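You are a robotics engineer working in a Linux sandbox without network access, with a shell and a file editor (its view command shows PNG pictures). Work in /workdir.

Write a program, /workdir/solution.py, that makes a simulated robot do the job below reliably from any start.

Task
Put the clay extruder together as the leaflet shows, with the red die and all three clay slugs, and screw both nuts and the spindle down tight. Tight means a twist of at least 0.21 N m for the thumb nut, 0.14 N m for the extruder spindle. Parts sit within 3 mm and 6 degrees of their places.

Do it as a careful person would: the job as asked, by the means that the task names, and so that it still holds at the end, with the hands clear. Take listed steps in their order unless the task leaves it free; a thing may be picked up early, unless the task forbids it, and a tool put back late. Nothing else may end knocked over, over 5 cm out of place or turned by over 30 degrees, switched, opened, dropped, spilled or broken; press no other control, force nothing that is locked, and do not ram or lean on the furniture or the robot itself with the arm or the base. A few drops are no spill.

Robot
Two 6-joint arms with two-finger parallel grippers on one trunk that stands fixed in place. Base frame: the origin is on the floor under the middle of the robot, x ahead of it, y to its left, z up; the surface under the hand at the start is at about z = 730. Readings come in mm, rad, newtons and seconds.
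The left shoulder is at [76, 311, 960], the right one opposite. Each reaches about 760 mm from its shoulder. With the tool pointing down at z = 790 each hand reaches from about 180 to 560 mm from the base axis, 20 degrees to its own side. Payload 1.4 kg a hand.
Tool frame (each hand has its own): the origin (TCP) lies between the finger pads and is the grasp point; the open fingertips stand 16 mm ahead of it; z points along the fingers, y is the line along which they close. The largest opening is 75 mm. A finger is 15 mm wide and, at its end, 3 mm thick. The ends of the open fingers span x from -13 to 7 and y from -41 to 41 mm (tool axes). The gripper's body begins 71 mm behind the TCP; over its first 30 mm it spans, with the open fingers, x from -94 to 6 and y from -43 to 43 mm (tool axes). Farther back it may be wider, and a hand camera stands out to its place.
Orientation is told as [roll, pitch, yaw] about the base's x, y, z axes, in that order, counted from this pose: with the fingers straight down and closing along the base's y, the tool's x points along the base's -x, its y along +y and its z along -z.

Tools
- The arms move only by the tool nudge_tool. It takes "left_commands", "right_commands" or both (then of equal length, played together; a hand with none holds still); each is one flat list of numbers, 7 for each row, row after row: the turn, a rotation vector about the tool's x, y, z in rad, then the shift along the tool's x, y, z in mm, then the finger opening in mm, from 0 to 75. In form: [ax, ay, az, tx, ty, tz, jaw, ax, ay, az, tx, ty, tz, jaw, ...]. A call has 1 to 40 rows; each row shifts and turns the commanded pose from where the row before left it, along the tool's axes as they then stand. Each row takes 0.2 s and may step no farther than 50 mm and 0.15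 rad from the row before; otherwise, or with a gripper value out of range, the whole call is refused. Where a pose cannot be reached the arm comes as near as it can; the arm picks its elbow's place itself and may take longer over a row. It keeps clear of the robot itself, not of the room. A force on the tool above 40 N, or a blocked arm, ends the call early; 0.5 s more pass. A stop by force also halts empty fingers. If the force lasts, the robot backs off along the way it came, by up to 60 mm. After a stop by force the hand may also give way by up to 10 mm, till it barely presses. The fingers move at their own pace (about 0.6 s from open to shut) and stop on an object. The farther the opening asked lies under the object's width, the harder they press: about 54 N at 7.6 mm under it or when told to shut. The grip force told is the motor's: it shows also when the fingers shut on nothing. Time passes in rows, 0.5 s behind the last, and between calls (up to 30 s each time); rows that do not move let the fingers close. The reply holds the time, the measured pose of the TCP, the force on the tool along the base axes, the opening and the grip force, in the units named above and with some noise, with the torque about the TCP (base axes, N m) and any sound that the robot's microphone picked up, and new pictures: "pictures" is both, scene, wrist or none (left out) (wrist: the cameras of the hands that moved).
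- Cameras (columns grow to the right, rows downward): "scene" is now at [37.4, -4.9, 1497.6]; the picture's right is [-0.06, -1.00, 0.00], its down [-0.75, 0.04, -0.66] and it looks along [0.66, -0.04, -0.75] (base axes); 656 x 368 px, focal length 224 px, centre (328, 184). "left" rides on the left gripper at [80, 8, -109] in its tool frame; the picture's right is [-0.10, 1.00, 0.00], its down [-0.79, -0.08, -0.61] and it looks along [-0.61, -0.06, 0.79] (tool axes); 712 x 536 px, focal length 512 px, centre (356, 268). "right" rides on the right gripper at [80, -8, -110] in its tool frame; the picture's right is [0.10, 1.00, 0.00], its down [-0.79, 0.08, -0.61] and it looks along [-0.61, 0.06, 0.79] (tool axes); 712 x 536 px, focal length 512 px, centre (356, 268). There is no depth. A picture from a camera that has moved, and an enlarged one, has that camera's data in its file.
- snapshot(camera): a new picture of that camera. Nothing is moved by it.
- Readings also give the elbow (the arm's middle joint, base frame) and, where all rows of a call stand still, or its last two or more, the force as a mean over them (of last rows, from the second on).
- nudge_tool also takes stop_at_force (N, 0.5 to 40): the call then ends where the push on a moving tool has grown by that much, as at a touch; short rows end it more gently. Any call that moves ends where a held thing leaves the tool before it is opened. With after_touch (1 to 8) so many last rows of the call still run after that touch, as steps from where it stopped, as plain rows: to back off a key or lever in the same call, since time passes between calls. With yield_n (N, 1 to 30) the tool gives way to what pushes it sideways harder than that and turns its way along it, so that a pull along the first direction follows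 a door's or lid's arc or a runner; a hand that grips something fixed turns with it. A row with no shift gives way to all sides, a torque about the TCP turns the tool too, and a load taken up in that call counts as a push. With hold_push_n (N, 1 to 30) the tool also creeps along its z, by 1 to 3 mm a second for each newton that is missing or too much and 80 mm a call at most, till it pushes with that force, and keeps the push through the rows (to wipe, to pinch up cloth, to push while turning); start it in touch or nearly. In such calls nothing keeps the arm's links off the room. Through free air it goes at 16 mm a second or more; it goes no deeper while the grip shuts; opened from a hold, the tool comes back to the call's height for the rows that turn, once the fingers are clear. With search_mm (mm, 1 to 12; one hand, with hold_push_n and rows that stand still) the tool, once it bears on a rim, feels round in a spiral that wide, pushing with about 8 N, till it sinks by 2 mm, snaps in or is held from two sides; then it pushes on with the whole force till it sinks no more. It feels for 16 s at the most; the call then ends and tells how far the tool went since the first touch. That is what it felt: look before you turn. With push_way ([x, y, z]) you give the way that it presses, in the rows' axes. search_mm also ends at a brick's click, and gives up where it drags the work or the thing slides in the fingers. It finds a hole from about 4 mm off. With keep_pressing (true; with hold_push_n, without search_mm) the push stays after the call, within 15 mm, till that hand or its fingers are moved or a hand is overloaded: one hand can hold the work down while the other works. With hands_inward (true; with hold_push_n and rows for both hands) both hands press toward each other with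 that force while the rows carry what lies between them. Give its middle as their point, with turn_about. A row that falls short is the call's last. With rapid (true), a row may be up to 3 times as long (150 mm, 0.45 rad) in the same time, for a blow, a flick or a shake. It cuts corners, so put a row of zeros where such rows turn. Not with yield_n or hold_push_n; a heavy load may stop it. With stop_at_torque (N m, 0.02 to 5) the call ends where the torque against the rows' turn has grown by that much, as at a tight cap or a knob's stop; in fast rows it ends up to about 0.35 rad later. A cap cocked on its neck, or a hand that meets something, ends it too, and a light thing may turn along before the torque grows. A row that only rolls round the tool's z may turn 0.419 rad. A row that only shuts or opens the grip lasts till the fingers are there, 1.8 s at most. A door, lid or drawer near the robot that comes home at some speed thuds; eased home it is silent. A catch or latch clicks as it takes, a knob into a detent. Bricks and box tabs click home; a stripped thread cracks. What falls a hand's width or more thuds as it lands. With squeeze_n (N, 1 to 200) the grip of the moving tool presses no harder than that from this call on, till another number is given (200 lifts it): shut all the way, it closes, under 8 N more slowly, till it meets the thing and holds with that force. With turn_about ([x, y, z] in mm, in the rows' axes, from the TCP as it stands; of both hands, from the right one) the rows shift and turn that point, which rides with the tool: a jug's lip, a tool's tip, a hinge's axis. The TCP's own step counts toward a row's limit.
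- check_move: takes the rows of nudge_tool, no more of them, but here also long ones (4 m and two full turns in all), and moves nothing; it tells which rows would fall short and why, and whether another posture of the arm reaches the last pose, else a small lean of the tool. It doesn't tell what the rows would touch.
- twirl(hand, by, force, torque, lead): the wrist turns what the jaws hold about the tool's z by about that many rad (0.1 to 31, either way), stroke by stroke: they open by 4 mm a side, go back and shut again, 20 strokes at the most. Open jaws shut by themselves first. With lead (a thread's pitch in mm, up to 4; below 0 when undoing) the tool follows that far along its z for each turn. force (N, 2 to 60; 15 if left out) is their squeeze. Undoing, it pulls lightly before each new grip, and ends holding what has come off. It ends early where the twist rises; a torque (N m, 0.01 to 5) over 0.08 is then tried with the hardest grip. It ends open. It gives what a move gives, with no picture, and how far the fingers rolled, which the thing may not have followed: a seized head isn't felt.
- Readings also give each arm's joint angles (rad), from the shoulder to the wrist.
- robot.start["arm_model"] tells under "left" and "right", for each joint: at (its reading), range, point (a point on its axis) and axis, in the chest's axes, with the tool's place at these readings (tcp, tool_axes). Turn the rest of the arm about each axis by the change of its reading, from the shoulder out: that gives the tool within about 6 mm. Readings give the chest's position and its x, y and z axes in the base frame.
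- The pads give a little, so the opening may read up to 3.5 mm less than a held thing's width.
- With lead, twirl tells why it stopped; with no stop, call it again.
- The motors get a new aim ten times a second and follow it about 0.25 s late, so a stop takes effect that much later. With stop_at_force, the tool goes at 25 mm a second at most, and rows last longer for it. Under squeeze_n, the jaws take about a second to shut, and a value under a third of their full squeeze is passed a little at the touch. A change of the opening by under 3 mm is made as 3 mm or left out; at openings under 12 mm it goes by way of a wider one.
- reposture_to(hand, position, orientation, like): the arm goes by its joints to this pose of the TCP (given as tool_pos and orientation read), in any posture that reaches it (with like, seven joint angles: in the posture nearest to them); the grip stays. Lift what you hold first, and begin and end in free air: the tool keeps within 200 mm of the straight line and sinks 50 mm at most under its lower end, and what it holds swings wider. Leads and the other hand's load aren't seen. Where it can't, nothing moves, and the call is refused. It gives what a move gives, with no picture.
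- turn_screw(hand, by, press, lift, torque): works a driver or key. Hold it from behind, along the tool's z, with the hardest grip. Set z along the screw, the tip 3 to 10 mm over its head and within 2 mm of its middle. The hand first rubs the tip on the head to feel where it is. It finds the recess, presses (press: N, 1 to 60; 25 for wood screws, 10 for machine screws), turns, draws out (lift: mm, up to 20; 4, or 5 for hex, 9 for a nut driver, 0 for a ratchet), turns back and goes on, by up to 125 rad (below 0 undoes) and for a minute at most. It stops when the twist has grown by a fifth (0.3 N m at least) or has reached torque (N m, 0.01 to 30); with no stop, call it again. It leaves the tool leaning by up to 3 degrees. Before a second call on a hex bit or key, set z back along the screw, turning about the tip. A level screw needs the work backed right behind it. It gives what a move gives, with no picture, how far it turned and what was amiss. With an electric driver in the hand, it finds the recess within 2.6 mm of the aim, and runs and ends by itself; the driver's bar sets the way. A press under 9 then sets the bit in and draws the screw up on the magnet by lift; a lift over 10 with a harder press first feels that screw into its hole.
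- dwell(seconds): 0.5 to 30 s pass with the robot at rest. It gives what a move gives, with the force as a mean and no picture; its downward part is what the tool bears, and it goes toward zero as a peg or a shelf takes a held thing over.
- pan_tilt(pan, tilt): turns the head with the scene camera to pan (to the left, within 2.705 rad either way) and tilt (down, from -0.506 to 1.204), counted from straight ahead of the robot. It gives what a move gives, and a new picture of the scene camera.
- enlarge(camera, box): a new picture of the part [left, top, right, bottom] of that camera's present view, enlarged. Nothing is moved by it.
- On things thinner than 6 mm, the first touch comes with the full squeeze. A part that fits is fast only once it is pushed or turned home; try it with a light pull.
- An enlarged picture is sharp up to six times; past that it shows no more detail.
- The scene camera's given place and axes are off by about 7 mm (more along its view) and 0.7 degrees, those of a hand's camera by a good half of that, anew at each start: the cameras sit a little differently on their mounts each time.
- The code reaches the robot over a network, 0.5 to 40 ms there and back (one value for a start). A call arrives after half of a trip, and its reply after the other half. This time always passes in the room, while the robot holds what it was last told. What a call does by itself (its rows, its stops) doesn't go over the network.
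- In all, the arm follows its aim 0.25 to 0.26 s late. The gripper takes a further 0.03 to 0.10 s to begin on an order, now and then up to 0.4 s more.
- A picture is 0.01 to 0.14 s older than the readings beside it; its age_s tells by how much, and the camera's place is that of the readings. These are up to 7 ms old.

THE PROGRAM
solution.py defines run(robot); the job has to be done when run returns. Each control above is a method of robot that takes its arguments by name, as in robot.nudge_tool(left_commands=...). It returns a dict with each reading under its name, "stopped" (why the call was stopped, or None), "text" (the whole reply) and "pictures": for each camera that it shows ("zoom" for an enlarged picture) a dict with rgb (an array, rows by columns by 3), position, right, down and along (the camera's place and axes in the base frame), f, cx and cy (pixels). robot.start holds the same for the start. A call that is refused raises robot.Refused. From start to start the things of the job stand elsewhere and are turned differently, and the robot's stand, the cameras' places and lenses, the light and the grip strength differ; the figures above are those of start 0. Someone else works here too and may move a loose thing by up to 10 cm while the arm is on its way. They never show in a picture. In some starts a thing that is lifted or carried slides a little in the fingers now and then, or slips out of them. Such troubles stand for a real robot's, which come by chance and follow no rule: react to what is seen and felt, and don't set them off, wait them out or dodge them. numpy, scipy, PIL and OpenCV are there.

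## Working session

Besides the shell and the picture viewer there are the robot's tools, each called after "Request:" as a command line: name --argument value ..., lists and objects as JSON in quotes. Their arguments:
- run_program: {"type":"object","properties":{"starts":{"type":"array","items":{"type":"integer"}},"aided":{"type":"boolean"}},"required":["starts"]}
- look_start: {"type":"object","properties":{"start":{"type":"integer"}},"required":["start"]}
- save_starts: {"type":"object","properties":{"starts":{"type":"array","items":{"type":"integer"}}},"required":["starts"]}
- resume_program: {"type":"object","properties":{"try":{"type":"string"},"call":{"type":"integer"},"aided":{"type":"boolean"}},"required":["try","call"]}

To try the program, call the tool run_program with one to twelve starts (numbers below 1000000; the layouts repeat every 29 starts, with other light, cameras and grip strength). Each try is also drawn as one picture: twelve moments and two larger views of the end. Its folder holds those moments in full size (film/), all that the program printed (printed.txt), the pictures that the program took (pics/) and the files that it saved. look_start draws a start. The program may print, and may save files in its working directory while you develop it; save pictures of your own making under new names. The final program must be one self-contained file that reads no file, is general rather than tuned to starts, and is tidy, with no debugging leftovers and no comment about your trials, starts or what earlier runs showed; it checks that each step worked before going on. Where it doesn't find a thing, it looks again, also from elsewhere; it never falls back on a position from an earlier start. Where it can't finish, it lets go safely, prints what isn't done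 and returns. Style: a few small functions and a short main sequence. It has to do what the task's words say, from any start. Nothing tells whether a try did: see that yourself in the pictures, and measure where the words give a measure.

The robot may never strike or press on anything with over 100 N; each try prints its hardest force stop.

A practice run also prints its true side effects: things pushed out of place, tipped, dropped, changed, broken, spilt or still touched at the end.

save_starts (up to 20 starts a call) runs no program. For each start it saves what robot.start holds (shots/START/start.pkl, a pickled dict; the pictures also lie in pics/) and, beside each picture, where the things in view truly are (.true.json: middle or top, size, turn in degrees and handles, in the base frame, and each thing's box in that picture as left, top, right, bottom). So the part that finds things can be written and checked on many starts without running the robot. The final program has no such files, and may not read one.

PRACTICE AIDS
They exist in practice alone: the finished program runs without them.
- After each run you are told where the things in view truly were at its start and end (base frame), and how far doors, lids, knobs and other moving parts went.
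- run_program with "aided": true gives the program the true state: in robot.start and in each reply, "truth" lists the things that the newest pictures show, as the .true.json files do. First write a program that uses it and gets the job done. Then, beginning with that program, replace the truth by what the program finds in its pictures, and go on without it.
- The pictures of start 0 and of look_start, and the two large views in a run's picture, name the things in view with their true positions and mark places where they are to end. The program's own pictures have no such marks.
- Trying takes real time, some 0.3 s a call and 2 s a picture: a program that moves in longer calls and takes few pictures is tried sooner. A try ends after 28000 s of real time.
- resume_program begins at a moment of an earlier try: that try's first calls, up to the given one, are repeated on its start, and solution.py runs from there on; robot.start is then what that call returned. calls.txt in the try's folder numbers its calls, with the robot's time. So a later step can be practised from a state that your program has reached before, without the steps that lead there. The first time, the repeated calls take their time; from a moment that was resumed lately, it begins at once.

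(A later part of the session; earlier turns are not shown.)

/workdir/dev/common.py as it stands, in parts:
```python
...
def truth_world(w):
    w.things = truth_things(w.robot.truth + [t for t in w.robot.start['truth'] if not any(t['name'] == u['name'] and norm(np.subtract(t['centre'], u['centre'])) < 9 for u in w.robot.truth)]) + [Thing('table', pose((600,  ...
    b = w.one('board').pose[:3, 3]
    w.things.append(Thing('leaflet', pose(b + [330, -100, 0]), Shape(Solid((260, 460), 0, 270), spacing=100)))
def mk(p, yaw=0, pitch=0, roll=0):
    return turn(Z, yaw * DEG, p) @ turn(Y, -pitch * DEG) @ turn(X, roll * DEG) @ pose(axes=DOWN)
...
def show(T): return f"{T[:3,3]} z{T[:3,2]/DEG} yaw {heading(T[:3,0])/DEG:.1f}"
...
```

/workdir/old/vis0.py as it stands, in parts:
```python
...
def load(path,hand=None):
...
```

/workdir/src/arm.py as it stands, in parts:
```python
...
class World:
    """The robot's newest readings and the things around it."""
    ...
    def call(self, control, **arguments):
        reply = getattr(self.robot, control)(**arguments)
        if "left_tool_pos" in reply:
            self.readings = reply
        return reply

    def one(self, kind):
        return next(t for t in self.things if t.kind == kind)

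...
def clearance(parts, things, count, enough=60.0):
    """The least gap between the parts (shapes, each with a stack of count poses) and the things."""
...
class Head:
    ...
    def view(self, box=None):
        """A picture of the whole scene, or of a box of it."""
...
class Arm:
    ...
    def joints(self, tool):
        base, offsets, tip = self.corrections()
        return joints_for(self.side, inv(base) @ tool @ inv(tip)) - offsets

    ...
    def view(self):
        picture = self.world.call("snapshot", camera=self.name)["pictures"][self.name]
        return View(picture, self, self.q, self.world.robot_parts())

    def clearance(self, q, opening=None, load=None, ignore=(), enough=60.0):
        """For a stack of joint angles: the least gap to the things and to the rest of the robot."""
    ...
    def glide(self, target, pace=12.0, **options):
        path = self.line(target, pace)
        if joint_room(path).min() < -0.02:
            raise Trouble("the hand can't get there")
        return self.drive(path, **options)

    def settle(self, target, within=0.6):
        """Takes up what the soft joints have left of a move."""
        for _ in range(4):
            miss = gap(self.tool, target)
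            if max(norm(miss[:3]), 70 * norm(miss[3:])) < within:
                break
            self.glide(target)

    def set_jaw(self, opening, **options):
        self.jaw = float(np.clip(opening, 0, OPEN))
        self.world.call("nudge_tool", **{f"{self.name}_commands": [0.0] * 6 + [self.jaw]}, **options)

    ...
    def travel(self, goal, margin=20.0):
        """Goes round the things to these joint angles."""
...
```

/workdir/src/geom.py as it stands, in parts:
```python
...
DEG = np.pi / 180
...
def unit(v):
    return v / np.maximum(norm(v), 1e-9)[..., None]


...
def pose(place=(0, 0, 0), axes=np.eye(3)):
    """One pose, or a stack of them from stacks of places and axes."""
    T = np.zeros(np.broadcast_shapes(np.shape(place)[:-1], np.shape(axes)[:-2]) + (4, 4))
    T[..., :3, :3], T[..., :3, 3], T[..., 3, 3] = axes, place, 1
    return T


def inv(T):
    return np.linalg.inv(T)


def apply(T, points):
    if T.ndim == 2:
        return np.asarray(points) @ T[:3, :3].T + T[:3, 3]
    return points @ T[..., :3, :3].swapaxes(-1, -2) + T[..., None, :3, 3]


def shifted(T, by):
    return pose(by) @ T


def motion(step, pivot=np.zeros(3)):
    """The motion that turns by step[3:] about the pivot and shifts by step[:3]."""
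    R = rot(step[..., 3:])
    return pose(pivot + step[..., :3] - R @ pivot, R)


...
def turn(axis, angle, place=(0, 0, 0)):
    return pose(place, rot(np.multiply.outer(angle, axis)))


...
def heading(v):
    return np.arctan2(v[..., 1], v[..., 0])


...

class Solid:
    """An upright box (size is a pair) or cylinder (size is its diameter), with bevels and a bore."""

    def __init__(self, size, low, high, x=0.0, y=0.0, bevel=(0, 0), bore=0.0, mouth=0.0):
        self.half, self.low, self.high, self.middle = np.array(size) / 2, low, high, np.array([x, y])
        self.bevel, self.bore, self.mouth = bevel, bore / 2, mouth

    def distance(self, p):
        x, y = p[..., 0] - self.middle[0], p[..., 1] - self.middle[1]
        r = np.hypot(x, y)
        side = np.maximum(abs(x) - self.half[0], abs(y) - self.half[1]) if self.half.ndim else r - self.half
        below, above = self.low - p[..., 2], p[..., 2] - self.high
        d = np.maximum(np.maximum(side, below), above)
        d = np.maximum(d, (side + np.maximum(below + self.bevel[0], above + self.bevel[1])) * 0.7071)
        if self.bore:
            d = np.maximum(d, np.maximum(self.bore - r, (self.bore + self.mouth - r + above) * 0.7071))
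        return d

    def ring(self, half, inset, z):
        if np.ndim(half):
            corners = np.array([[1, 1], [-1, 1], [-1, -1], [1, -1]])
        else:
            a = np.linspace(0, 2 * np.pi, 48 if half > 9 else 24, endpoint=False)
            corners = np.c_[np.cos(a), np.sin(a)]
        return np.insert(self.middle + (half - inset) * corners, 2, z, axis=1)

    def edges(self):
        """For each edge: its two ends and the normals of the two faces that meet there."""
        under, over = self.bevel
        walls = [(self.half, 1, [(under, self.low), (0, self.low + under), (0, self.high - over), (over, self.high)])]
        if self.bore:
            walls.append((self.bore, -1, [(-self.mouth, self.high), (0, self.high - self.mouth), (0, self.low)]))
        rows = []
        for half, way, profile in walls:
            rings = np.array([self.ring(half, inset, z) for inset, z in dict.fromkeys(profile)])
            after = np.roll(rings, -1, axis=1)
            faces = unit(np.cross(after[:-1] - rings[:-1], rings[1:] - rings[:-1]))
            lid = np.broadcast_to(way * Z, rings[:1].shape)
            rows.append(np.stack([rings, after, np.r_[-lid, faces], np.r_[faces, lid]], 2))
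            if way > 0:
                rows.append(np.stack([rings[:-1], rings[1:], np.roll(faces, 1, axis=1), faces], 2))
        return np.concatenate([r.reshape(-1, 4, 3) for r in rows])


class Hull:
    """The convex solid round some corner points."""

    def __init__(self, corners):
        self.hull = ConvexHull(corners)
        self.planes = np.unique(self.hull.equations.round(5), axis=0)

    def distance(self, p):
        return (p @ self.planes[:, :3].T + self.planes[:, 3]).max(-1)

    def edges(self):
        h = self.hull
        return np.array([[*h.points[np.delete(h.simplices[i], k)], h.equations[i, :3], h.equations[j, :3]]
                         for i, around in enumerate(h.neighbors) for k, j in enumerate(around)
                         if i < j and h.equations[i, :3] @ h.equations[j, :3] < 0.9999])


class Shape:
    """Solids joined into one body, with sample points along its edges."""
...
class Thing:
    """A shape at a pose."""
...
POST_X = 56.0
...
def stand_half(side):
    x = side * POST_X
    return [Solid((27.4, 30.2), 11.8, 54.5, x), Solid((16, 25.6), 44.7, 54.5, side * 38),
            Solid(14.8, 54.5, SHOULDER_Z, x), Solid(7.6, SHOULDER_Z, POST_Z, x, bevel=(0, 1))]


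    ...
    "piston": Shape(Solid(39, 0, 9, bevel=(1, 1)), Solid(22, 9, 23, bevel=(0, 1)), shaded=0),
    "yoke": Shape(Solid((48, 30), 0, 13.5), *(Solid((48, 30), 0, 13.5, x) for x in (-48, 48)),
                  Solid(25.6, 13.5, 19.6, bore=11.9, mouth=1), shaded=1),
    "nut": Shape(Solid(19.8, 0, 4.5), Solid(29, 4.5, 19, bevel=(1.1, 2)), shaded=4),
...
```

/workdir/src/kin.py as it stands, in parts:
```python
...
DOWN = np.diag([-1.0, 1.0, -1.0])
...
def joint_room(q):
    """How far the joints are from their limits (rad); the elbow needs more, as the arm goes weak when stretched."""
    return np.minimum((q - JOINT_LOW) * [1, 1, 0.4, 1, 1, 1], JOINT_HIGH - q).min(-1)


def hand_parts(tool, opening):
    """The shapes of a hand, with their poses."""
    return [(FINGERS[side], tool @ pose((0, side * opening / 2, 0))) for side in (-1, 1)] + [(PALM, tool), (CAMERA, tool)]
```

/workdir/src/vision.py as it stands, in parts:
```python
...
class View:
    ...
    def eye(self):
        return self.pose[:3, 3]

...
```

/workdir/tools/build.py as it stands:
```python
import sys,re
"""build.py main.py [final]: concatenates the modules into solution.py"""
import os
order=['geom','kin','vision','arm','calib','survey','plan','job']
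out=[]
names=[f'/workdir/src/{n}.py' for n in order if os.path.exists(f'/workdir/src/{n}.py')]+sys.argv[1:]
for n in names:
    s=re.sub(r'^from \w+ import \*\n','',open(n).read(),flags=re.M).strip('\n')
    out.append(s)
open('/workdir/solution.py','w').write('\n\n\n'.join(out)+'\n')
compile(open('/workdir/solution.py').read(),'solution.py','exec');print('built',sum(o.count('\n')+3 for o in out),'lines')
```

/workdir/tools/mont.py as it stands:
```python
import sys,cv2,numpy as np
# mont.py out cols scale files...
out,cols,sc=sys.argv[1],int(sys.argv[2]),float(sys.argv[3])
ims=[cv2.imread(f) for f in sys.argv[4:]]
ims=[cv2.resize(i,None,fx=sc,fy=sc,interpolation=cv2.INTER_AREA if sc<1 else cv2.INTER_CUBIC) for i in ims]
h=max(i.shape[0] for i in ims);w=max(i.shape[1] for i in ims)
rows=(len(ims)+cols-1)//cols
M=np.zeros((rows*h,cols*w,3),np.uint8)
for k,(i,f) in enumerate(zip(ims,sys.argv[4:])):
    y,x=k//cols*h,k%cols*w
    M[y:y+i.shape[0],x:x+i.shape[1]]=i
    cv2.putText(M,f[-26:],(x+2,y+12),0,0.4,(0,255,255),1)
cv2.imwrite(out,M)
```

```bash
cd /workdir && grep -v snapshot runs/011_start14/log.txt | cut -c1-330 | head -30; ls runs/011_start14/pics | grep png | tr '\n' ' '; python tools/mont.py /tmp/m.png 4 0.55 $(ls runs/011_start14/pics/*_left.png runs/011_start14/pics/*_right.png | grep -v 000_ | head -16)
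```

```text
#1 nudge_tool {'left_commands': 15} t=3.6 [269.7, 449.1, 999.0] F[1.3, 0.8, 0.4] M[0.02, -0.01, 0.03] o=75.0 g=0.0 None  [3.9s]
#2 nudge_tool {'right_commands': 10} t=6.1 [272.3, -450.3, 1001.3] F[-0.2, -0.2, 0.2] M[-0.02, 0.03, -0.03] o=75.0 g=0.1 None  [2.8s]
#4 enlarge {'camera': 'scene', 'box': [245, 124, 425, 224]} t=None None FNone MNone o=None g=None None 3.64 times; it has an f, cx and cy of its own [0.5s]
True
#5 nudge_tool {'left_commands': 19} t=10.9 [404.4, 165.2, 974.2] F[-0.9, -0.4, -0.3] M[-0.01, -0.02, 0.02] o=75.0 g=0.2 None  [5.7s]
#7 nudge_tool {'left_commands': 4} t=12.3 [404.0, 136.4, 951.7] F[1.2, -0.9, 0.3] M[-0.01, 0.03, -0.04] o=75.0 g=0.1 None  [1.7s]
#9 nudge_tool {'left_commands': 15} t=16.8 [277.9, -100.8, 1010.3] F[-1.3, 2.4, -1.5] M[0.02, 0.01, -0.01] o=75.0 g=0.0 None  [5.2s]
#11 nudge_tool {'left_commands': 18} t=21.4 [357.4, 66.5, 1040.6] F[-0.1, -1.7, 0.9] M[-0.03, 0.01, -0.02] o=75.0 g=0.1 None  [5.3s]
#13 nudge_tool {'left_commands': 5} t=23.3 [324.4, 50.6, 996.1] F[-1.2, 0.7, -1.1] M[0.03, -0.02, 0.0] o=75.0 g=0.1 None  [2.2s]
#15 nudge_tool {'left_commands': 6} t=25.4 [322.8, 22.9, 1014.8] F[0.6, -1.2, 0.5] M[0.01, -0.04, 0.02] o=75.0 g=0.1 None  [2.4s]
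#17 nudge_tool {'left_commands': 4} t=27.2 [294.7, -2.8, 961.0] F[-1.7, 1.4, -0.8] M[0.0, 0.0, -0.01] o=75.0 g=0.0 None  [1.9s]
#19 nudge_tool {'left_commands': 21} t=32.3 [268.7, 455.2, 998.6] F[1.1, 1.1, 1.2] M[0.03, 0.01, -0.01] o=75.0 g=0.0 None  [5.7s]
cal 3.367767134 [ 1.69 -0.3  -0.92  0.85 -0.32  0.03  0.04 -0.07  0.21  1.   -0.48 -0.77 -0.53  0.03 -0.67 -0.09 -0.15 -0.27] [0.71 0.65 1.34 1.3  1.93 1.01 1.12 0.82 0.69 0.84 1.19 0.51 1.55 1.69 4.38 3.23]
#20 nudge_tool {'right_commands': 17} t=36.3 [386.7, -311.6, 991.4] F[-1.4, 1.4, -1.1] M[-0.03, -0.01, 0.03] o=75.0 g=0.1 None  [5.3s]
#22 nudge_tool {'right_commands': 6} t=38.1 [443.2, -280.3, 906.1] F[0.0, 0.1, 0.7] M[-0.04, 0.0, -0.02] o=75.0 g=0.1 None  [2.4s]
#24 nudge_tool {'right_commands': 21} t=44.3 [327.9, -20.8, 953.6] F[-1.3, -1.3, -0.9] M[0.02, 0.0, 0.05] o=75.0 g=0.0 None  [7.4s]
#26 nudge_tool {'right_commands': 4} t=46.2 [317.0, -85.2, 943.2] F[0.6, 1.0, -0.5] M[0.02, 0.04, 0.04] o=75.0 g=0.1 None  [2.1s]
#28 nudge_tool {'right_commands': 16} t=50.5 [350.4, -194.2, 1067.4] F[1.0, 1.2, 0.1] M[0.0, 0.01, -0.01] o=75.0 g=0.0 None  [5.3s]
#30 nudge_tool {'right_commands': 4} t=52.4 [395.8, -201.1, 1003.6] F[-0.7, -0.6, 0.2] M[0.02, -0.02, 0.0] o=75.0 g=0.0 None  [2.4s]
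#32 nudge_tool {'right_commands': 7} t=54.7 [369.0, -149.1, 991.0] F[-0.5, 0.1, -0.5] M[-0.02, -0.04, 0.01] o=75.0 g=0.1 None  [2.9s]
#34 nudge_tool {'right_commands': 14} t=58.5 [270.7, -448.4, 998.5] F[0.6, -0.1, 0.5] M[-0.03, 0.02, 0.02] o=75.0 g=0.0 None  [4.1s]
cal 4.442879015 [ 0.54  0.92 -1.12 -0.6  -0.63  0.19  0.28  0.31 -0.39  0.47  0.5  -1.64 -0.6   0.1   0.15  0.18 -0.44 -0.58] [0.66 0.59 1.26 1.24 1.85 0.92 1.01 0.79 0.7  0.82 1.2  0.56 1.52 1.69 4.39 3.19 1.82 1.66 3.32 2.23 1.13 0.29 0.76 1.55 1.31 1.08 2.54 2.5  2.96 0.68]
#35 nudge_tool {'left_commands': 25} t=64.2 [386.2, -33.6, 987.4] F[-1.3, 0.9, -0.6] M[0.0, 0.02, 0.0] o=75.0 g=0.1 None  [6.6s]
#37 nudge_tool {'left_commands': 12} t=67.4 [399.1, 51.0, 873.5] F[1.7, -0.2, 0.8] M[0.02, -0.05, -0.02] o=75.0 g=0.0 None  [3.9s]
#39 nudge_tool {'left_commands': 5} t=69.2 [415.3, 89.8, 960.3] F[1.5, -0.6, 0.7] M[0.03, -0.01, -0.01] o=75.0 g=0.0 None  [2.1s]
#41 nudge_tool {'left_commands': 19} t=73.9 [273.4, 452.6, 997.7] F[-1.3, -1.0, -0.9] M[0.01, -0.04, 0.02] o=75.0 g=0.0 None  [5.3s]
#42 nudge_tool {'right_commands': 16} t=77.8 [341.9, -224.5, 970.3] F[1.0, 0.7, -0.1] M[0.0, 0.0, 0.02] o=75.0 g=0.1 None  [4.0s]
#44 nudge_tool {'right_commands': 6} t=79.8 [380.3, -185.0, 971.0] F[-0.4, -0.5, -0.1] M[-0.02, -0.02, 0.01] o=75.0 g=0.1 None  [2.3s]
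#46 nudge_tool {'right_commands': 5} t=81.6 [297.7, -241.4, 942.8] F[0.7, 0.4, 0.2] M[-0.01, -0.03, 0.0] o=75.0 g=0.1 None  [1.7s]
#48 nudge_tool {'right_commands': 16} t=85.6 [272.5, -449.5, 1002.8] F[-0.7, 1.5, -0.1] M[-0.04, -0.05, 0.03] o=75.0 g=0.0 None  [4.0s]
000_left.png 000_right.png 000_scene.png 004_scene.png 005_zoom.png 007_left.png 010_left.png 012_left.png 015_left.png 017_left.png 019_left.png 022_left.png 026_right.png 029_right.png 032_right.png 034_right.png 037_right.png 039_right.png 041_right.png 046_left.png 048_left.png 051_left.png 055_right.png 057_right.png 059_right.png 
```

View /tmp/m.png

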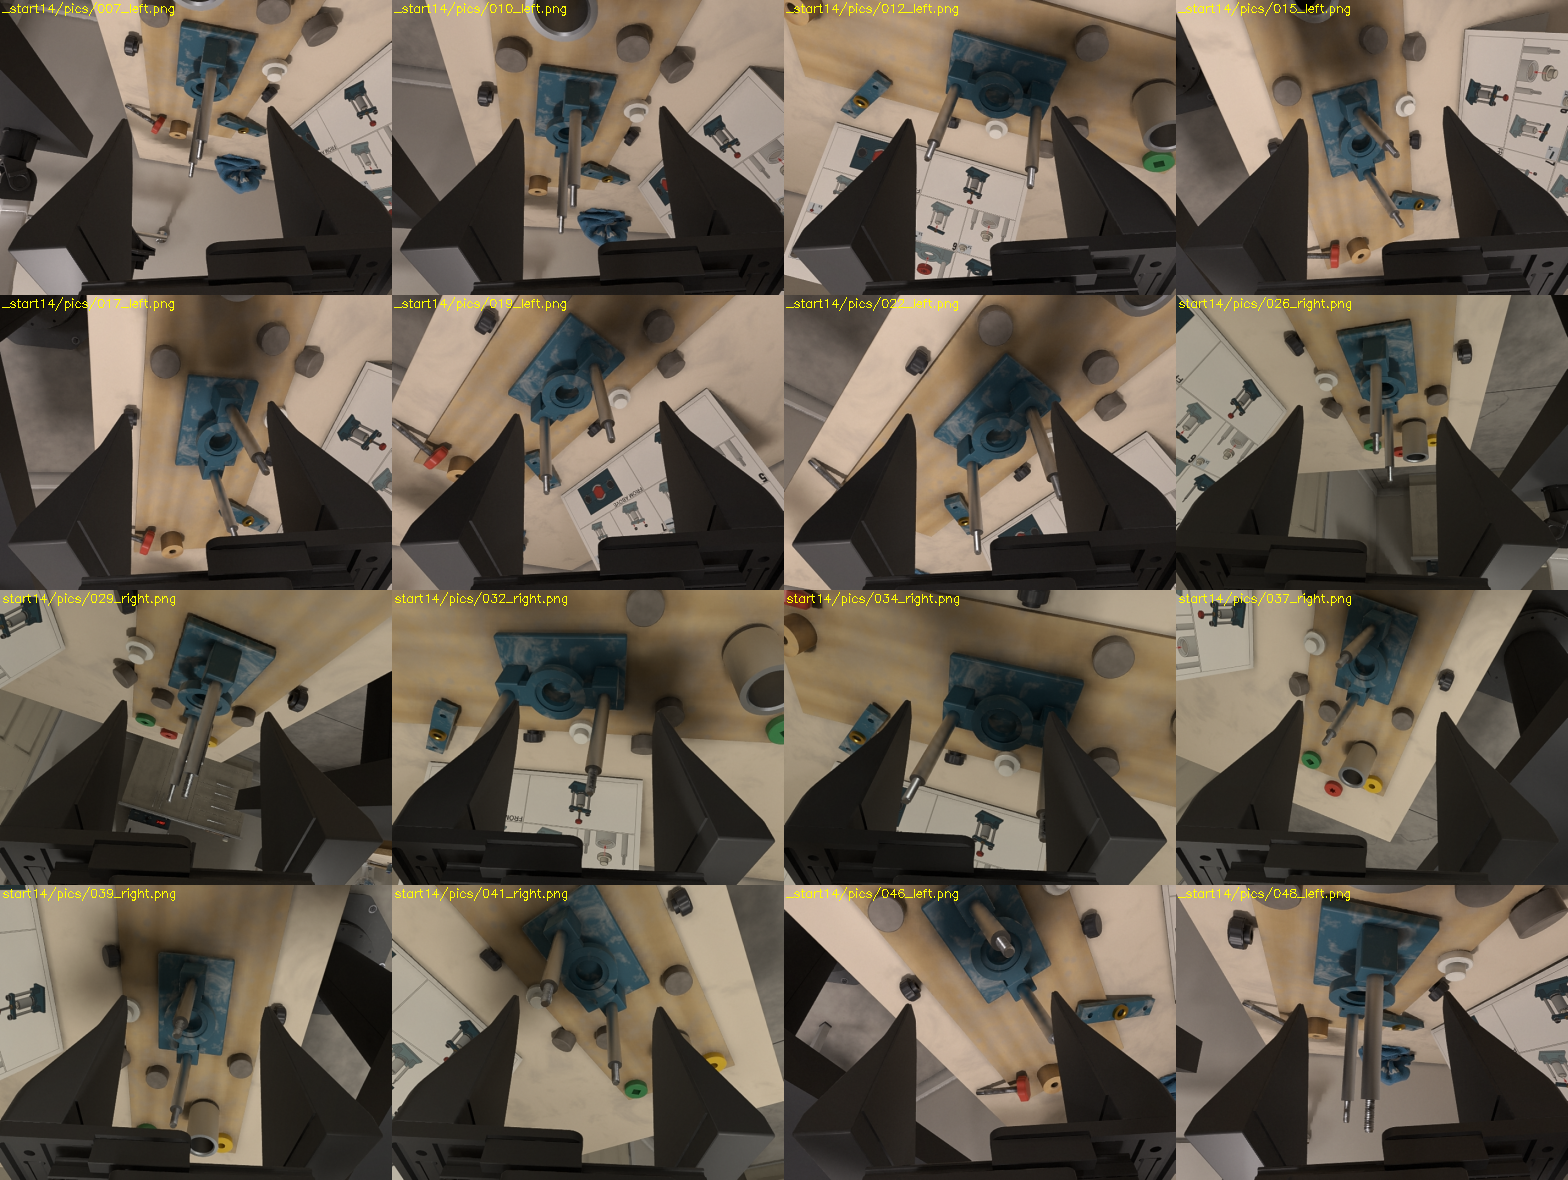

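```bash
cd /workdir && cat >> dev/common.py <<'E'
def resume(robot, path):
    errors, mounts, head = pickle.load(open(path + '/cal.pkl', 'rb'))
    first = robot.start
    robot.start = dict(first, pictures={n: dict(position=[0, 0, 0], right=[1, 0, 0], down=[0, 1, 0], along=[0, 0, 1]) for n in ('left', 'right')})
    w = World(robot); robot.start = first
    for a, e, m in zip(w.arms, errors, mounts): a.errors, a.mount = e, m
    w.head.errors = head
    return w
E
cat > dev/exp3.py <<'E'
import json
def main(robot):
    w = resume(robot, '/workdir/runs/011_start14'); L, R = w.arms
    robot.truth = json.load(open('/workdir/shots/14/pics/000_scene.true.json'))['things']; robot.start['truth'] = []
    truth_world(w); st = w.one('stand')
    p = apply(st.pose, [56, 0, 85])
    G = mk(p, 0, 55); pre = G @ pose((0, 0, -60))
    print(joint_room(R.joints(G)), R.clearance(R.joints(G)[None], 40, ignore=[st]))
    R.set_jaw(40); R.travel(R.joints(pre)); R.glide(G); R.settle(G); R.view()
    def dw(tag):
        r = w.call('dwell', seconds=1); print(tag, show(R.tool), r['right_wrist_force'], r['right_wrist_torque'], r['right_opening'], r['right_finger_force'])
    dw('free'); R.set_jaw(0); dw('grip')
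    for k in range(4):
        R.glide(shifted(G, [0, 0, 5 * k + 5]), 3); dw('lift')
    R.view(); w.head.view()
    R.glide(G, 3); dw('down')
    for k in range(4):
        R.glide(shifted(G, [0, -18 * k - 18, 0]), 4); dw('drag')
    G = shifted(G, [0, -72, 0]); c = apply(st.pose, [0, 0, 0]) + [0, -72, 0]
    for k in range(4):
        R.glide(motion(np.r_[0, 0, 0, 0, 0, 10 * DEG * (k + 1)], c) @ G, 4); dw('turn')
    R.set_jaw(40); R.glide(R.tool @ pose((0, 0, -80))); R.view(); w.head.view()
E
python tools/build.py dev/common.py dev/exp3.py; sed -n 30,40p runs/011_start14/calls.txt | cut -c1-150
```

```text
built 897 lines
30 52.4 s nudge_tool
31 52.4 s snapshot
32 54.7 s nudge_tool
33 54.7 s snapshot
34 58.5 s nudge_tool
35 64.2 s nudge_tool
36 64.2 s snapshot
37 67.4 s nudge_tool
38 67.4 s snapshot
39 69.2 s nudge_tool
40 69.2 s snapshot
```

Request:
resume_program --try "011_start14" --call 34 --aided true

```text
start 14: the program ran to its end; ended at 118 s after 41 calls; force stops 0; side effects: none; picture: runs/012_start14/film.png
truly, at the start (base frame, mm): extruder stand middle [420.0, -85.0, 834.0], turned -90.0 degrees; extruder die middle [432.0, 291.0, 737.0], turned -74.0 degrees; extruder barrel middle [385.0, 126.0, 784.0], turned -90.0 degrees; clay slug middle [542.0, 26.0, 748.0], turned 113.0 degrees; clay slug middle [473.0, 53.0, 753.0], turned -116.0 degrees; clay slug middle [335.0, 9.0, 753.0], turned -3.0 degrees; extruder piston middle [521.0, -68.0, 753.0], turned 17.0 degrees; extruder yoke middle [536.0, -307.0, 751.0], turned -35.0 degrees; thumb nut middle [541.0, -150.0, 744.0], turned 74.0 degrees; thumb nut middle [294.0, -83.0, 745.0], turned -90.0 degrees; extruder spindle middle [295.0, -342.0, 751.0],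 turned 169.0 degrees; extruder die middle [344.0, 208.0, 749.0], turned -90.0 degrees; extruder board middle [420.0, -85.0, 753.0], turned -90.0 degrees; extruder die middle [496.0, 208.0, 749.0], turned -90.0 degrees; leaflet middle [740.0, -178.0, 863.0], turned -91.0 degrees
truly, at the end (base frame, mm): extruder stand middle [423.0, -165.0, 834.0], turned -56.0 degrees; extruder die middle [432.0, 291.0, 737.0], turned -74.0 degrees; extruder barrel middle [385.0, 126.0, 784.0], turned -90.0 degrees; clay slug middle [543.0, 25.0, 748.0], turned 113.0 degrees; clay slug middle [474.0, 53.0, 753.0], turned -116.0 degrees; clay slug middle [336.0, 9.0, 753.0], turned -3.0 degrees; extruder piston middle [522.0, -68.0, 753.0], turned 17.0 degrees; thumb nut middle [541.0, -150.0, 744.0], turned 73.0 degrees; thumb nut middle [294.0, -83.0, 745.0], turned -90.0 degrees; extruder spindle middle [295.0, -344.0, 751.0], turned -170.0 degrees; extruder board middle [421.0, -85.0, 753.0], turned -90.0 degrees; leaflet middle [740.0, -178.0, 863.0], turned -91.0 degrees; extruder die middle [344.0, 208.0, 749.0], turned -90.0 degrees; extruder die middle [496.0, 208.0, 749.0], turned -90.0 degrees
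0.5467215001767847 [30.63]
free [ 420.48 -141.57  827.41] z[ 47.     0.27 -32.76] yaw -179.8 [-1.1, -0.2, -0.2] [-0.01, 0.0, -0.03] 40.0 0.1
grip [ 420.39 -139.67  827.56] z[ 46.98   0.57 -32.8 ] yaw 179.8 [1.4, 0.3, 0.1] [-0.13, 0.0, -0.05] 14.6 54.5
lift [ 418.79 -139.38  828.29] z[ 46.61   0.57 -33.31] yaw -179.7 [4.9, 2.2, -7.0] [0.02, -0.14, -0.06] 14.6 54.8
lift [ 411.26 -141.57  829.29] z[ 45.14   0.07 -35.28] yaw -179.8 [2.6, 1.0, -8.9] [0.4, -0.07, -0.01] 14.6 54.9
lift [ 410.49 -142.55  830.94] z[ 45.17   0.27 -35.24] yaw -178.3 [2.0, 1.9, -11.5] [0.22, 0.01, -0.08] 14.6 54.7
lift [ 407.42 -143.5   836.58] z[ 44.75   0.52 -35.78] yaw -175.2 [1.0, 3.0, -18.6] [-0.14, 0.0, 0.01] 14.6 54.8
down [ 424.86 -148.11  832.2 ] z[ 47.67  -2.11 -31.72] yaw -179.9 [-2.2, -0.7, -9.2] [0.31, 0.2, 0.16] 14.6 55.7
drag [ 425.23 -150.97  830.4 ] z[ 47.82   1.15 -31.54] yaw 179.3 [-1.0, 4.6, -10.2] [-0.35, 0.02, -0.12] 14.6 55.2
drag [ 421.53 -167.44  830.21] z[ 47.28   2.93 -32.22] yaw -179.6 [-0.6, 8.2, -8.9] [-0.7, -0.04, 0.03] 14.8 55.5
drag [ 419.58 -191.78  829.52] z[ 47.19   0.63 -32.49] yaw 178.4 [0.1, 7.0, -7.0] [-0.55, 0.04, 0.13] 14.8 54.4
drag [ 420.79 -208.32  829.49] z[ 47.32   1.5  -32.27] yaw 178.9 [-1.7, 9.8, -4.8] [-0.64, 0.05, 0.02] 14.6 54.6
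turn [ 426.9  -215.77  828.42] z[ 46.48   6.48 -32.87] yaw -173.0 [-18.6, 4.0, 11.4] [-0.25, -0.05, 0.08] 14.6 55.4
turn [ 438.58 -217.7   828.16] z[ 44.59  14.18 -33.07] yaw -163.5 [-14.7, 2.3, 8.7] [-0.11, 0.09, -0.22] 14.6 54.4
turn [ 449.38 -212.9   828.09] z[ 41.19  21.44 -33.56] yaw -150.7 [-12.1, -3.4, 7.1] [0.09, 0.1, -0.08] 14.6 55.5
turn [ 459.45 -206.51  827.72] z[ 37.19  28.04 -33.36] yaw -138.1 [-9.2, -8.7, 6.7] [0.19, 0.31, 0.17] 14.6 55.1
```

```bash
cd /workdir && ls runs/006_start0/pics runs/004_start0/pics | grep png | tr '\n' ' '; python tools/mont.py /tmp/m.png 5 0.45 $(ls runs/006_start0/pics/*zoom.png runs/006_start0/pics/*right.png | head -20)
```

```text
000_left.png 000_right.png 000_scene.png 019_scene.png 020_zoom.png 021_zoom.png 022_zoom.png 023_zoom.png 024_zoom.png 025_zoom.png 026_zoom.png 027_left.png 028_left.png 029_left.png 030_left.png 032_left.png 033_left.png 034_left.png 035_left.png 036_left.png 038_left.png 040_right.png 042_right.png 043_right.png 044_right.png 045_right.png 046_right.png 048_right.png 049_right.png 050_right.png 051_right.png 052_right.png 054_right.png 055_right.png 000_left.png 000_right.png 000_scene.png 001_left.png 002_zoom.png 003_left.png 004_zoom.png 005_left.png 007_zoom.png 010_left.png 011_zoom.png 015_left.png 016_zoom.png 017_left.png 018_zoom.png 023_right.png 024_zoom.png 028_right.png 029_zoom.png 032_right.png 034_zoom.png 037_right.png 038_zoom.png 042_right.png 043_zoom.png 047_right.png 048_zoom.png 049_right.png 050_zoom.png 051_right.png 053_zoom.png 056_right.png 058_zoom.png 
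```

View /tmp/m.png

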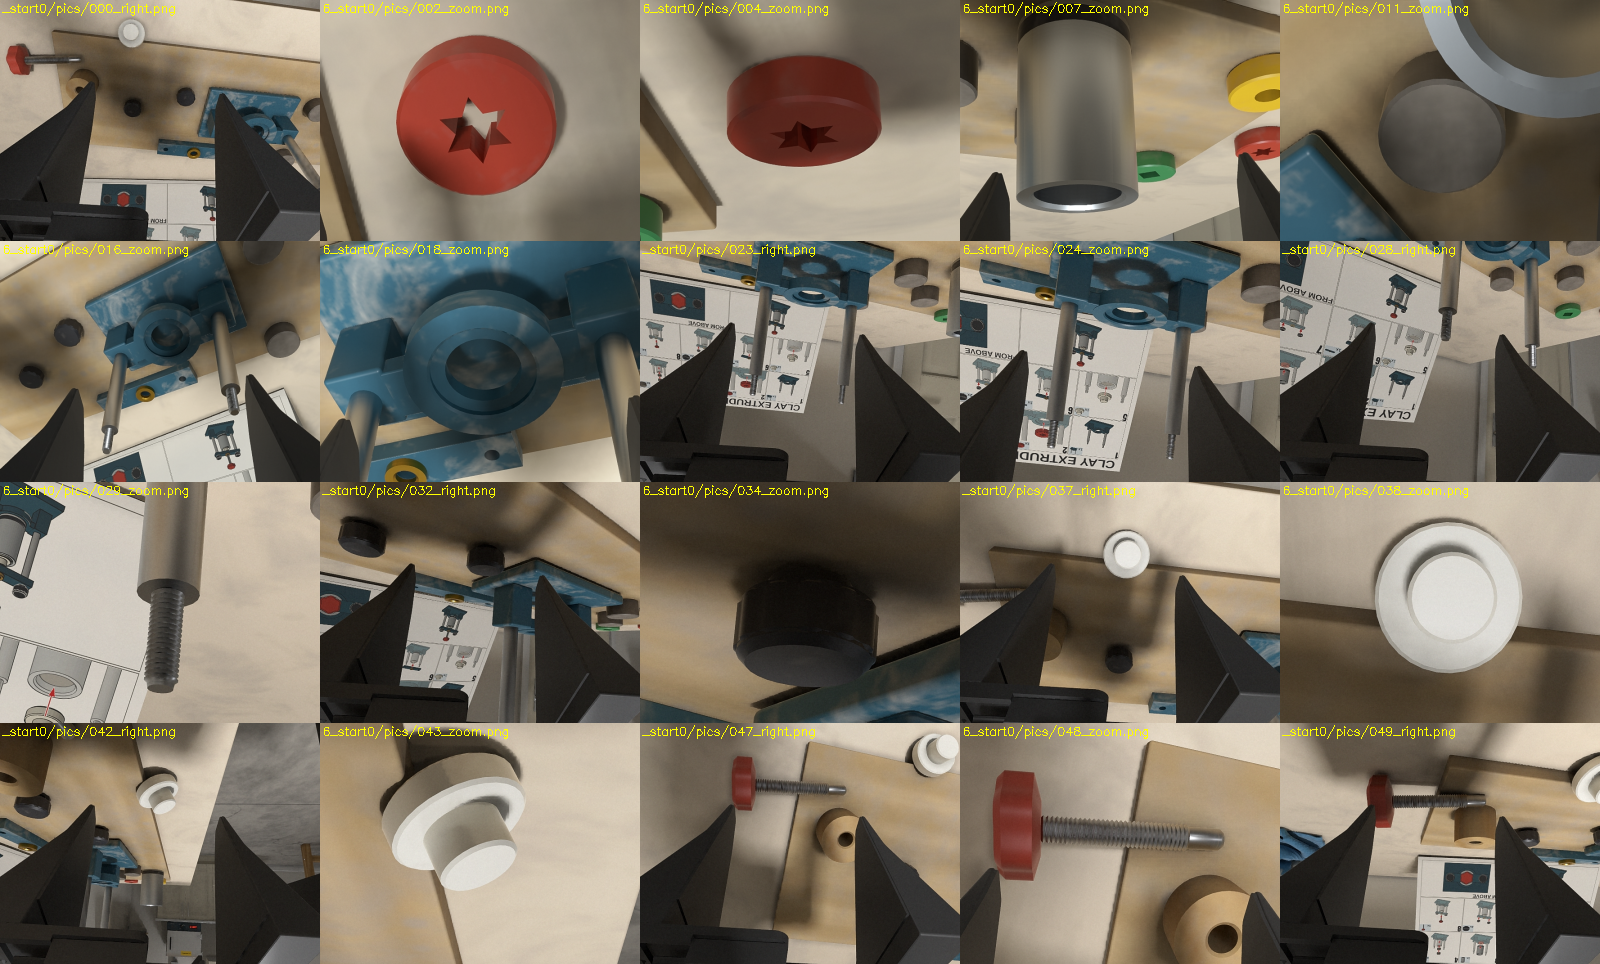

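```bash
cd /workdir && python - <<'E'
s=open('src/geom.py').read()
old=s[s.index('class Solid:'):s.index('class Hull:')]
new='''class Solid:
    """An upright box (size is a pair) or cylinder (size is its diameter), with bevels and bores."""

    def __init__(self, size, low, high, x=0.0, bevel=(0, 0), bore=0.0, mouth=0.0, bores_at=(0.0,)):
        self.half, self.low, self.high, self.x = np.array(size) / 2, low, high, x
        self.bevel, self.bore, self.mouth, self.bores_at = bevel, bore / 2, mouth, bores_at if bore else ()

    def distance(self, p):
        x, y = p[..., 0] - self.x, p[..., 1]
        side = np.maximum(abs(x) - self.half[0], abs(y) - self.half[1]) if self.half.ndim else np.hypot(x, y) - self.half
        below, above = self.low - p[..., 2], p[..., 2] - self.high
        d = np.maximum(np.maximum(side, below), above)
        d = np.maximum(d, (side + np.maximum(below + self.bevel[0], above + self.bevel[1])) * 0.7071)
        for at in self.bores_at:
            inside = self.bore - np.hypot(x - at, y)
            d = np.maximum(d, np.maximum(inside, (inside + self.mouth + above) * 0.7071))
        return d

    def ring(self, half, at, inset, z):
        if np.ndim(half):
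            corners = np.array([[1, 1], [-1, 1], [-1, -1], [1, -1]])
        else:
            a = np.linspace(0, 2 * np.pi, 48 if half > 9 else 24, endpoint=False)
            corners = np.c_[np.cos(a), np.sin(a)]
        return np.insert((half - inset) * corners + [self.x + at, 0], 2, z, axis=1)

    def edges(self):
        """For each edge: its two ends and the normals of the two faces that meet there."""
        under, over = self.bevel
        walls = [(self.half, 0, 1, [(under, self.low), (0, self.low + under), (0, self.high - over), (over, self.high)])]
        walls += [(self.bore, at, -1, [(-self.mouth, self.high), (0, self.high - self.mouth), (0, self.low)]) for at in self.bores_at]
        rows = []
        for half, at, way, profile in walls:
            rings = np.array([self.ring(half, at, inset, z) for inset, z in dict.fromkeys(profile)])
            after = np.roll(rings, -1, axis=1)
            faces = unit(np.cross(after[:-1] - rings[:-1], rings[1:] - rings[:-1]))
            lid = np.broadcast_to(way * Z, rings[:1].shape)
            rows.append(np.stack([rings, after, np.r_[-lid, faces], np.r_[faces, lid]], 2))
            if way > 0:
                rows.append(np.stack([rings[:-1], rings[1:], np.roll(faces, 1, axis=1), faces], 2))
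        return np.concatenate([r.reshape(-1, 4, 3) for r in rows])


'''
s=s.replace(old,new)
s=s.replace('''Shape(Solid((48, 30), 0, 13.5), *(Solid((48, 30), 0, 13.5, x) for x in (-48, 48)),
''','''Shape(Solid((144, 30), 0, 13.5, bore=9.4, bores_at=(-POST_X, POST_X)),
''')
open('src/geom.py','w').write(s)
E
cat > src/plan.py <<'E'
from calib import *


# ---------------------------------------------------------------- choosing grips

Grip = collections.namedtuple("Grip", "width lowest squeeze")  # lowest: the fingertips' height over the part's foot
GRIPS = {"die": Grip(46, 5.5, 30), "barrel": Grip(55, 58, 40), "slug": Grip(38, 8, 6), "piston": Grip(22, 11, 30),
         "yoke": Grip(30, 2.5, 40), "nut": Grip(29, 4, 30), "spindle": Grip(44, 83, 50)}
PAD = pose((0, 0, 9))  # the middle of the fingertips' pads
PITCHES = np.arange(-90, 101, 10) * DEG
BACKS = ((0, 4), (12, 8), (30, 10), (55, 12), (85, 12), (120, 12))  # mm back from a grip, and the gap wanted there
Way = collections.namedtuple("Way", "merit grip back")


def grip_poses(kind, pitch, yaw, shallower=0.0):
    """Tool poses in a part's axes: the fingers close across its axis, and lean against it by the pitch."""
    height = GRIPS[kind].lowest + shallower + 6.5 * (abs(np.cos(pitch)) + abs(np.sin(pitch)))
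    return turn(Z, yaw, np.multiply.outer(height, Z)) @ turn(Y, -pitch) @ pose(axes=DOWN) @ inv(PAD)


def grip_table(kind):
    """All grips of a part. Those of one row differ only by a turn that the part doesn't mind."""
    pitch, shallower = (v.reshape(-1, 1) for v in np.meshgrid(PITCHES, [0, 2.5]))
    return grip_poses(kind, pitch, np.arange(0, 360, 180 if kind == "yoke" else 10) * DEG, shallower)


def backed(tool, distance):
    return tool @ pose((0, 0, -distance))


def ways_out(arm, tools, opening, least, ignore=(), limit=0.2):
    """For each tool pose: how easily (0 to 1) the open hand backs out of it, and how far it must go to be clear."""
    merit, back, live = np.ones(len(tools)), np.zeros(len(tools)), np.arange(len(tools))
    for distance, wanted in BACKS:
        q = arm.joints(backed(tools[live], distance))
        merit[live] = np.minimum(merit[live], joint_room(q) / 0.2)
        live, q = live[merit[live] > limit], q[merit[live] > limit]
        if not len(live):
            break
        gaps = arm.clearance(q, opening, ignore=ignore, enough=18.0)
        merit[live], back[live] = np.minimum(merit[live], gaps / wanted), distance
        live = live[(merit[live] > limit) & ((gaps < 18) | (distance < least))]
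    merit[live] = 0
    return np.where(merit > limit, merit, 0), back


def best_ways(arm, kind, place, grips, opening, least, ignore=(), hover=0.0):
    """For each row of grips, the best one for a part at this place."""
    tools = (place @ grips).reshape(-1, 4, 4)
    merit, back = ways_out(arm, tools, opening, least, ignore)
    if hover:
        good = np.flatnonzero(merit)
        above, further = ways_out(arm, shifted(tools[good], hover * Z), GRIPS[kind].width, least, ignore)
        merit[good], back[good] = np.minimum(merit[good], above), np.maximum(back[good], further)
    ease = 0.1 * np.minimum(joint_room(arm.joints(tools)), 0.8) - 0.03 * abs(arm.joints(tools)[:, 5])
    merit, back = (merit + (merit > 0) * ease).reshape(grips.shape[:2]), back.reshape(grips.shape[:2])
    return [Way(merit[row, i], grips[row, i], back[row, i]) for row, i in enumerate(merit.argmax(1))]
E
cat > dev/feas.py <<'E'
import sys,json,pickle,time;sys.path.insert(0,'/workdir/src');sys.path.insert(0,'/workdir/dev')
from plan import *
from common import *
class Fake:
    def __init__(s,n):
        s.start=pickle.load(open(f'/workdir/shots/{n}/start.pkl','rb'));s.truth=json.load(open(f'/workdir/shots/{n}/pics/000_scene.true.json'))['things'];s.start['truth']=[]
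        if not any('board' in t['name'] for t in s.truth):
            d=[t for t in s.truth if 'die' in t['name']][1]['centre'];s.truth.append(dict(name='board',centre=[d[0]+76,d[1]-293,753],size=[660,220,46],yaw=-90,tilt=0))
        for h,y in(('left',1),('right',-1)): s.start[h+'_tool_pos']=[270,450*y,1000];s.start[h+'_orientation']=[0,0,.6*y]
SEATS=[('die',0,52,8),('barrel',0,56,16),('slug',0,132.5,14),('piston',0,132,14),('yoke',0,159,30),('nut',56,176,12),('nut',-56,176,12),('spindle',0,161,24)]
if __name__=='__main__':
  for n in map(int,sys.argv[1:]):
    w=World(Fake(n));truth_world(w);st=w.one('stand');w.things=[t for t in w.things if t.kind in('stand','board','table','leaflet')]
    print('START',n,st.pose[:2,3],round(heading(st.pose[:3,0])/DEG));t0=time.time()
    for kind,x,z,hov in SEATS:
        goal=st.pose@pose((x,0,z));G=grip_table(kind);out=f'  {kind:8s}'
        for a in w.arms:
            W=best_ways(a,kind,goal,G,GRIPS[kind].width+7,30,hover=hov);m=np.array([v.merit for v in W]).reshape(2,-1).max(0)
            out+=' |'+''.join('.' if v<=0 else str(min(int(v*10),9)) for v in m)+'|'
        print(out)
        if kind!='slug': w.things.append(Thing(kind,goal))
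    print(round(time.time()-t0,1))
E
OMP_NUM_THREADS=1 python dev/feas.py 22 1 24 13 2 27; rm -f log.txt
```

```text
START 22 [470. -35.] -90
  die      |....65.........8....| |...............8....|
  barrel   |...34......89999989.| |..84....64699999985.|
  slug     |...17766...55555653.| |...177665..6656665..|
  piston   |...59965...69999983.| |...599997..9999999..|
  yoke     |.............999997.| |...255531...999997..|
  nut      |..49622.....4999993.| |.49999995..99999999.|
  nut      |.4999995...99999999.| |.6999794....999999..|
  spindle  |...682.......9999995| |.699953.....9999999.|
1.7
START 1 [566.  74.] -35
  die      |...3986........27...| |...............88...|
  barrel   |.53653......9.24894.| |.............799999.|
  slug     |...1455.....5555653.| |.............455553.|
  piston   |...5787.....9999995.| |.............499995.|
  yoke     |............8999993.| |....................|
  nut      |.............799999.| |..............999999|
  nut      |..999996...99999999.| |.............5999992|
  spindle  |...54........9999997| |..............399999|
1.2
START 24 [586.  20.] 125
  die      |...362.........78...| |...............88...|
  barrel   |...63.......2.89999.| |.............999999.|
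  slug     |...1.........555553.| |.............555553.|
  piston   |...5.........999995.| |.............999995.|
  yoke     |.............699999.| |....................|
  nut      |.264776.....9999999.| |.............5999992|
  nut      |..............999996| |..............999993|
  spindle  |..............999999| |..............899999|
1.1
START 13 [565. -21.] -12
  die      |....35..........7...| |....354........88...|
  barrel   |....32........28999.| |....354.....8899999.|
  slug     |....3........555553.| |....35......5555663.|
  piston   |...13........999995.| |....35......7999995.|
  yoke     |.............799999.| |.............599999.|
  nut      |..............899996| |..............999993|
  nut      |..99994.....9999999.| |..99991.....9999999.|
  spindle  |..............999999| |...3.........3999999|
1.3
START 2 [520. -35.] -90
  die      |.....1.........88...| |...............88...|
  barrel   |..3.........7999999.| |........2..69999998.|
  slug     |...1411.....5555663.| |...17665...55556652.|
  piston   |...5511.....9999994.| |...58875...59999992.|
  yoke     |..............89996.| |...5777......59997..|
  nut      |...1.........999999.| |.6999992...79999999.|
  nut      |..99886.....9999999.| |..796.......7999999.|
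  spindle  |..4..........6999999| |...57........9999995|
1.4
START 27 [ 538. -100.] 178
  die      |...............78...| |...39998.......78...|
  barrel   |..............89999.| |.2999999...99999998.|
  slug     |.............555553.| |...17766...55555653.|
  piston   |.............799995.| |...59997...99999995.|
  yoke     |..............4999..| |............99999...|
  nut      |...463.......999999.| |.69999994..99999999.|
  nut      |...............99998| |....73......3999999.|
  spindle  |..............699999| |.29932......49999993|
1.4
```

```bash
cd /workdir && cat > /tmp/t.py <<'E'
import sys;sys.path.insert(0,'src')
from plan import *
np.set_printoptions(suppress=True,precision=1,linewidth=220)
posts=Thing('s',np.eye(4),Shape(*stand_half(1)[2:],*stand_half(-1)[2:]))
yaws=np.array([0,5,10,15,20,30,45,60,90])
print(yaws)
for p in range(-50,65,5):
    G=pose((0,0,52))@grip_poses('die',np.full(len(yaws),p*DEG),(90+yaws)*DEG)
    print(p,*(clearance(hand_parts(G,o),[posts],len(G)) for o in(46,51)))
E
python /tmp/t.py; python tools/mont.py /tmp/m.png 2 1 runs/012_start14/pics/*_right.png
```

```text
[ 0  5 10 15 20 30 45 60 90]
-50 [ 20.1  18.3  15.7  12.3   8.8   0.8  -6.7 -12.1  -7.1] [17.6 16.1 13.4 10.2  6.6 -1.3 -9.1 -9.9 -7.1]
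-45 [ 19.8  17.3  14.3  11.    7.4  -0.1  -6.7 -12.1  -6.6] [17.3 15.1 12.3  8.8  5.2 -2.5 -9.1 -9.9 -6.6]
-40 [ 18.7  15.9  12.8   9.3   5.5  -3.   -6.2 -12.3 -11. ] [ 16.6  14.   10.6   7.2   3.3  -4.   -8.1  -9.9 -11. ]
-35 [ 17.3  14.2  10.8   7.2   3.   -4.6  -6.1 -11.6 -14.6] [ 15.4  12.2   8.8   5.1   1.6  -6.5  -7.4  -9.8 -14.6]
-30 [ 15.3  11.9   8.4   4.1   0.2  -4.8  -8.5 -10.5 -18.2] [ 13.4  10.1   6.5   2.5  -2.   -6.   -9.   -9.2 -18.2]
-25 [ 12.7   8.9   4.9   1.5  -1.4  -5.1  -7.5 -12.2 -12.9] [ 10.9   7.5   3.1  -0.8  -3.7  -5.9  -9.   -9.9 -12.9]
-20 [  9.    5.4   2.4  -0.1  -2.7  -6.  -10.8  -8.4 -12.3] [  7.6   3.5   0.1  -2.5  -5.2  -8.3 -11.5  -7.4 -12.3]
-15 [  5.5   3.    0.8  -1.3  -1.6  -5.6  -7.   -7.7 -12.9] [  3.6   0.7  -1.6  -3.7  -3.9  -7.5  -7.2  -6.9 -12.9]
-10 [  3.2   0.9   0.   -0.6  -2.5  -6.7  -7.8 -12.  -20.5] [  0.8  -1.4  -2.3  -2.7  -4.8  -6.3  -8.9  -9.9 -20.5]
-5 [  0.7   1.1  -0.   -0.8  -2.2  -4.5 -10.5  -9.2 -25.7] [ -1.7  -1.1  -2.4  -3.3  -4.3  -4.7 -11.1  -8.1 -25.7]
0 [  1.9   0.4   0.3  -1.2  -1.4  -4.7  -5.6  -8.4 -18.4] [ -0.2  -2.1  -2.1  -3.7  -3.   -4.6  -5.7  -7.2 -18.4]
5 [  0.6   1.1  -0.2  -0.3  -2.8  -6.2  -9.5 -10.9 -12.4] [ -1.8  -1.3  -2.7  -2.3  -5.3  -6.3  -9.8  -9.5 -12.4]
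10 [  1.1   0.7   0.2  -1.   -2.3  -3.5  -8.3  -7.6 -11. ] [ -1.2  -1.7  -2.1  -3.4  -4.3  -3.7  -9.1  -6.8 -11. ]
15 [  1.4   0.5   0.6  -1.2  -1.8  -5.9  -7.9 -12.3  -9.4] [-0.9 -2.  -1.7 -3.6 -4.2 -6.3 -8.1 -9.9 -9.4]
20 [ 0.6  1.4 -0.2 -0.2 -2.8 -6.5 -9.  -5.5 -5.7] [-1.9 -1.  -2.7 -2.7 -5.3 -5.8 -9.3 -5.  -5.7]
25 [ 0.9  0.7 -0.1 -1.1 -2.7 -5.2 -9.1 -7.  -3.6] [-1.5 -1.7 -2.5 -3.5 -5.  -5.5 -9.5 -6.  -3.6]
30 [ 1.5  0.4  0.3 -1.2 -1.9 -5.4 -8.5 -3.6 -7.8] [-0.9 -2.1 -2.  -3.7 -4.1 -5.7 -6.  -3.6 -7.8]
35 [ 1.3  0.4  0.  -0.7 -2.7 -6.9 -5.8 -9.8 -9.2] [-0.9 -2.1 -2.3 -2.9 -5.1 -5.5 -8.3 -9.8 -9.2]
40 [  1.2   0.6  -0.2  -0.3  -2.7  -5.5  -8.7  -5.6 -15.7] [ -1.   -1.8  -2.6  -2.3  -5.2  -5.8  -9.  -15.3 -15.7]
45 [  2.2   1.4  -0.1  -0.4  -2.7  -4.5 -10.3  -7.4 -23.2] [ -0.1  -1.   -2.6  -2.4  -5.   -4.  -10.7 -15.1 -23.2]
50 [  2.4   1.4   0.8   0.   -2.8  -5.2  -8.3  -6.5 -21.3] [  0.2  -1.   -1.7  -2.3  -4.2  -6.3  -8.6 -15.2 -21.3]
55 [  4.3   3.5   1.    0.2  -1.5  -5.7 -10.4  -7.6 -16.4] [  1.9   1.   -1.4  -2.   -3.8  -6.1 -10.8  -7.  -16.4]
60 [  7.2   4.5   3.    1.1  -1.8  -5.4 -10.2 -12.1 -12.9] [  5.4   2.8   0.6  -0.8  -4.3  -6.  -10.7  -9.9 -12.9]
```

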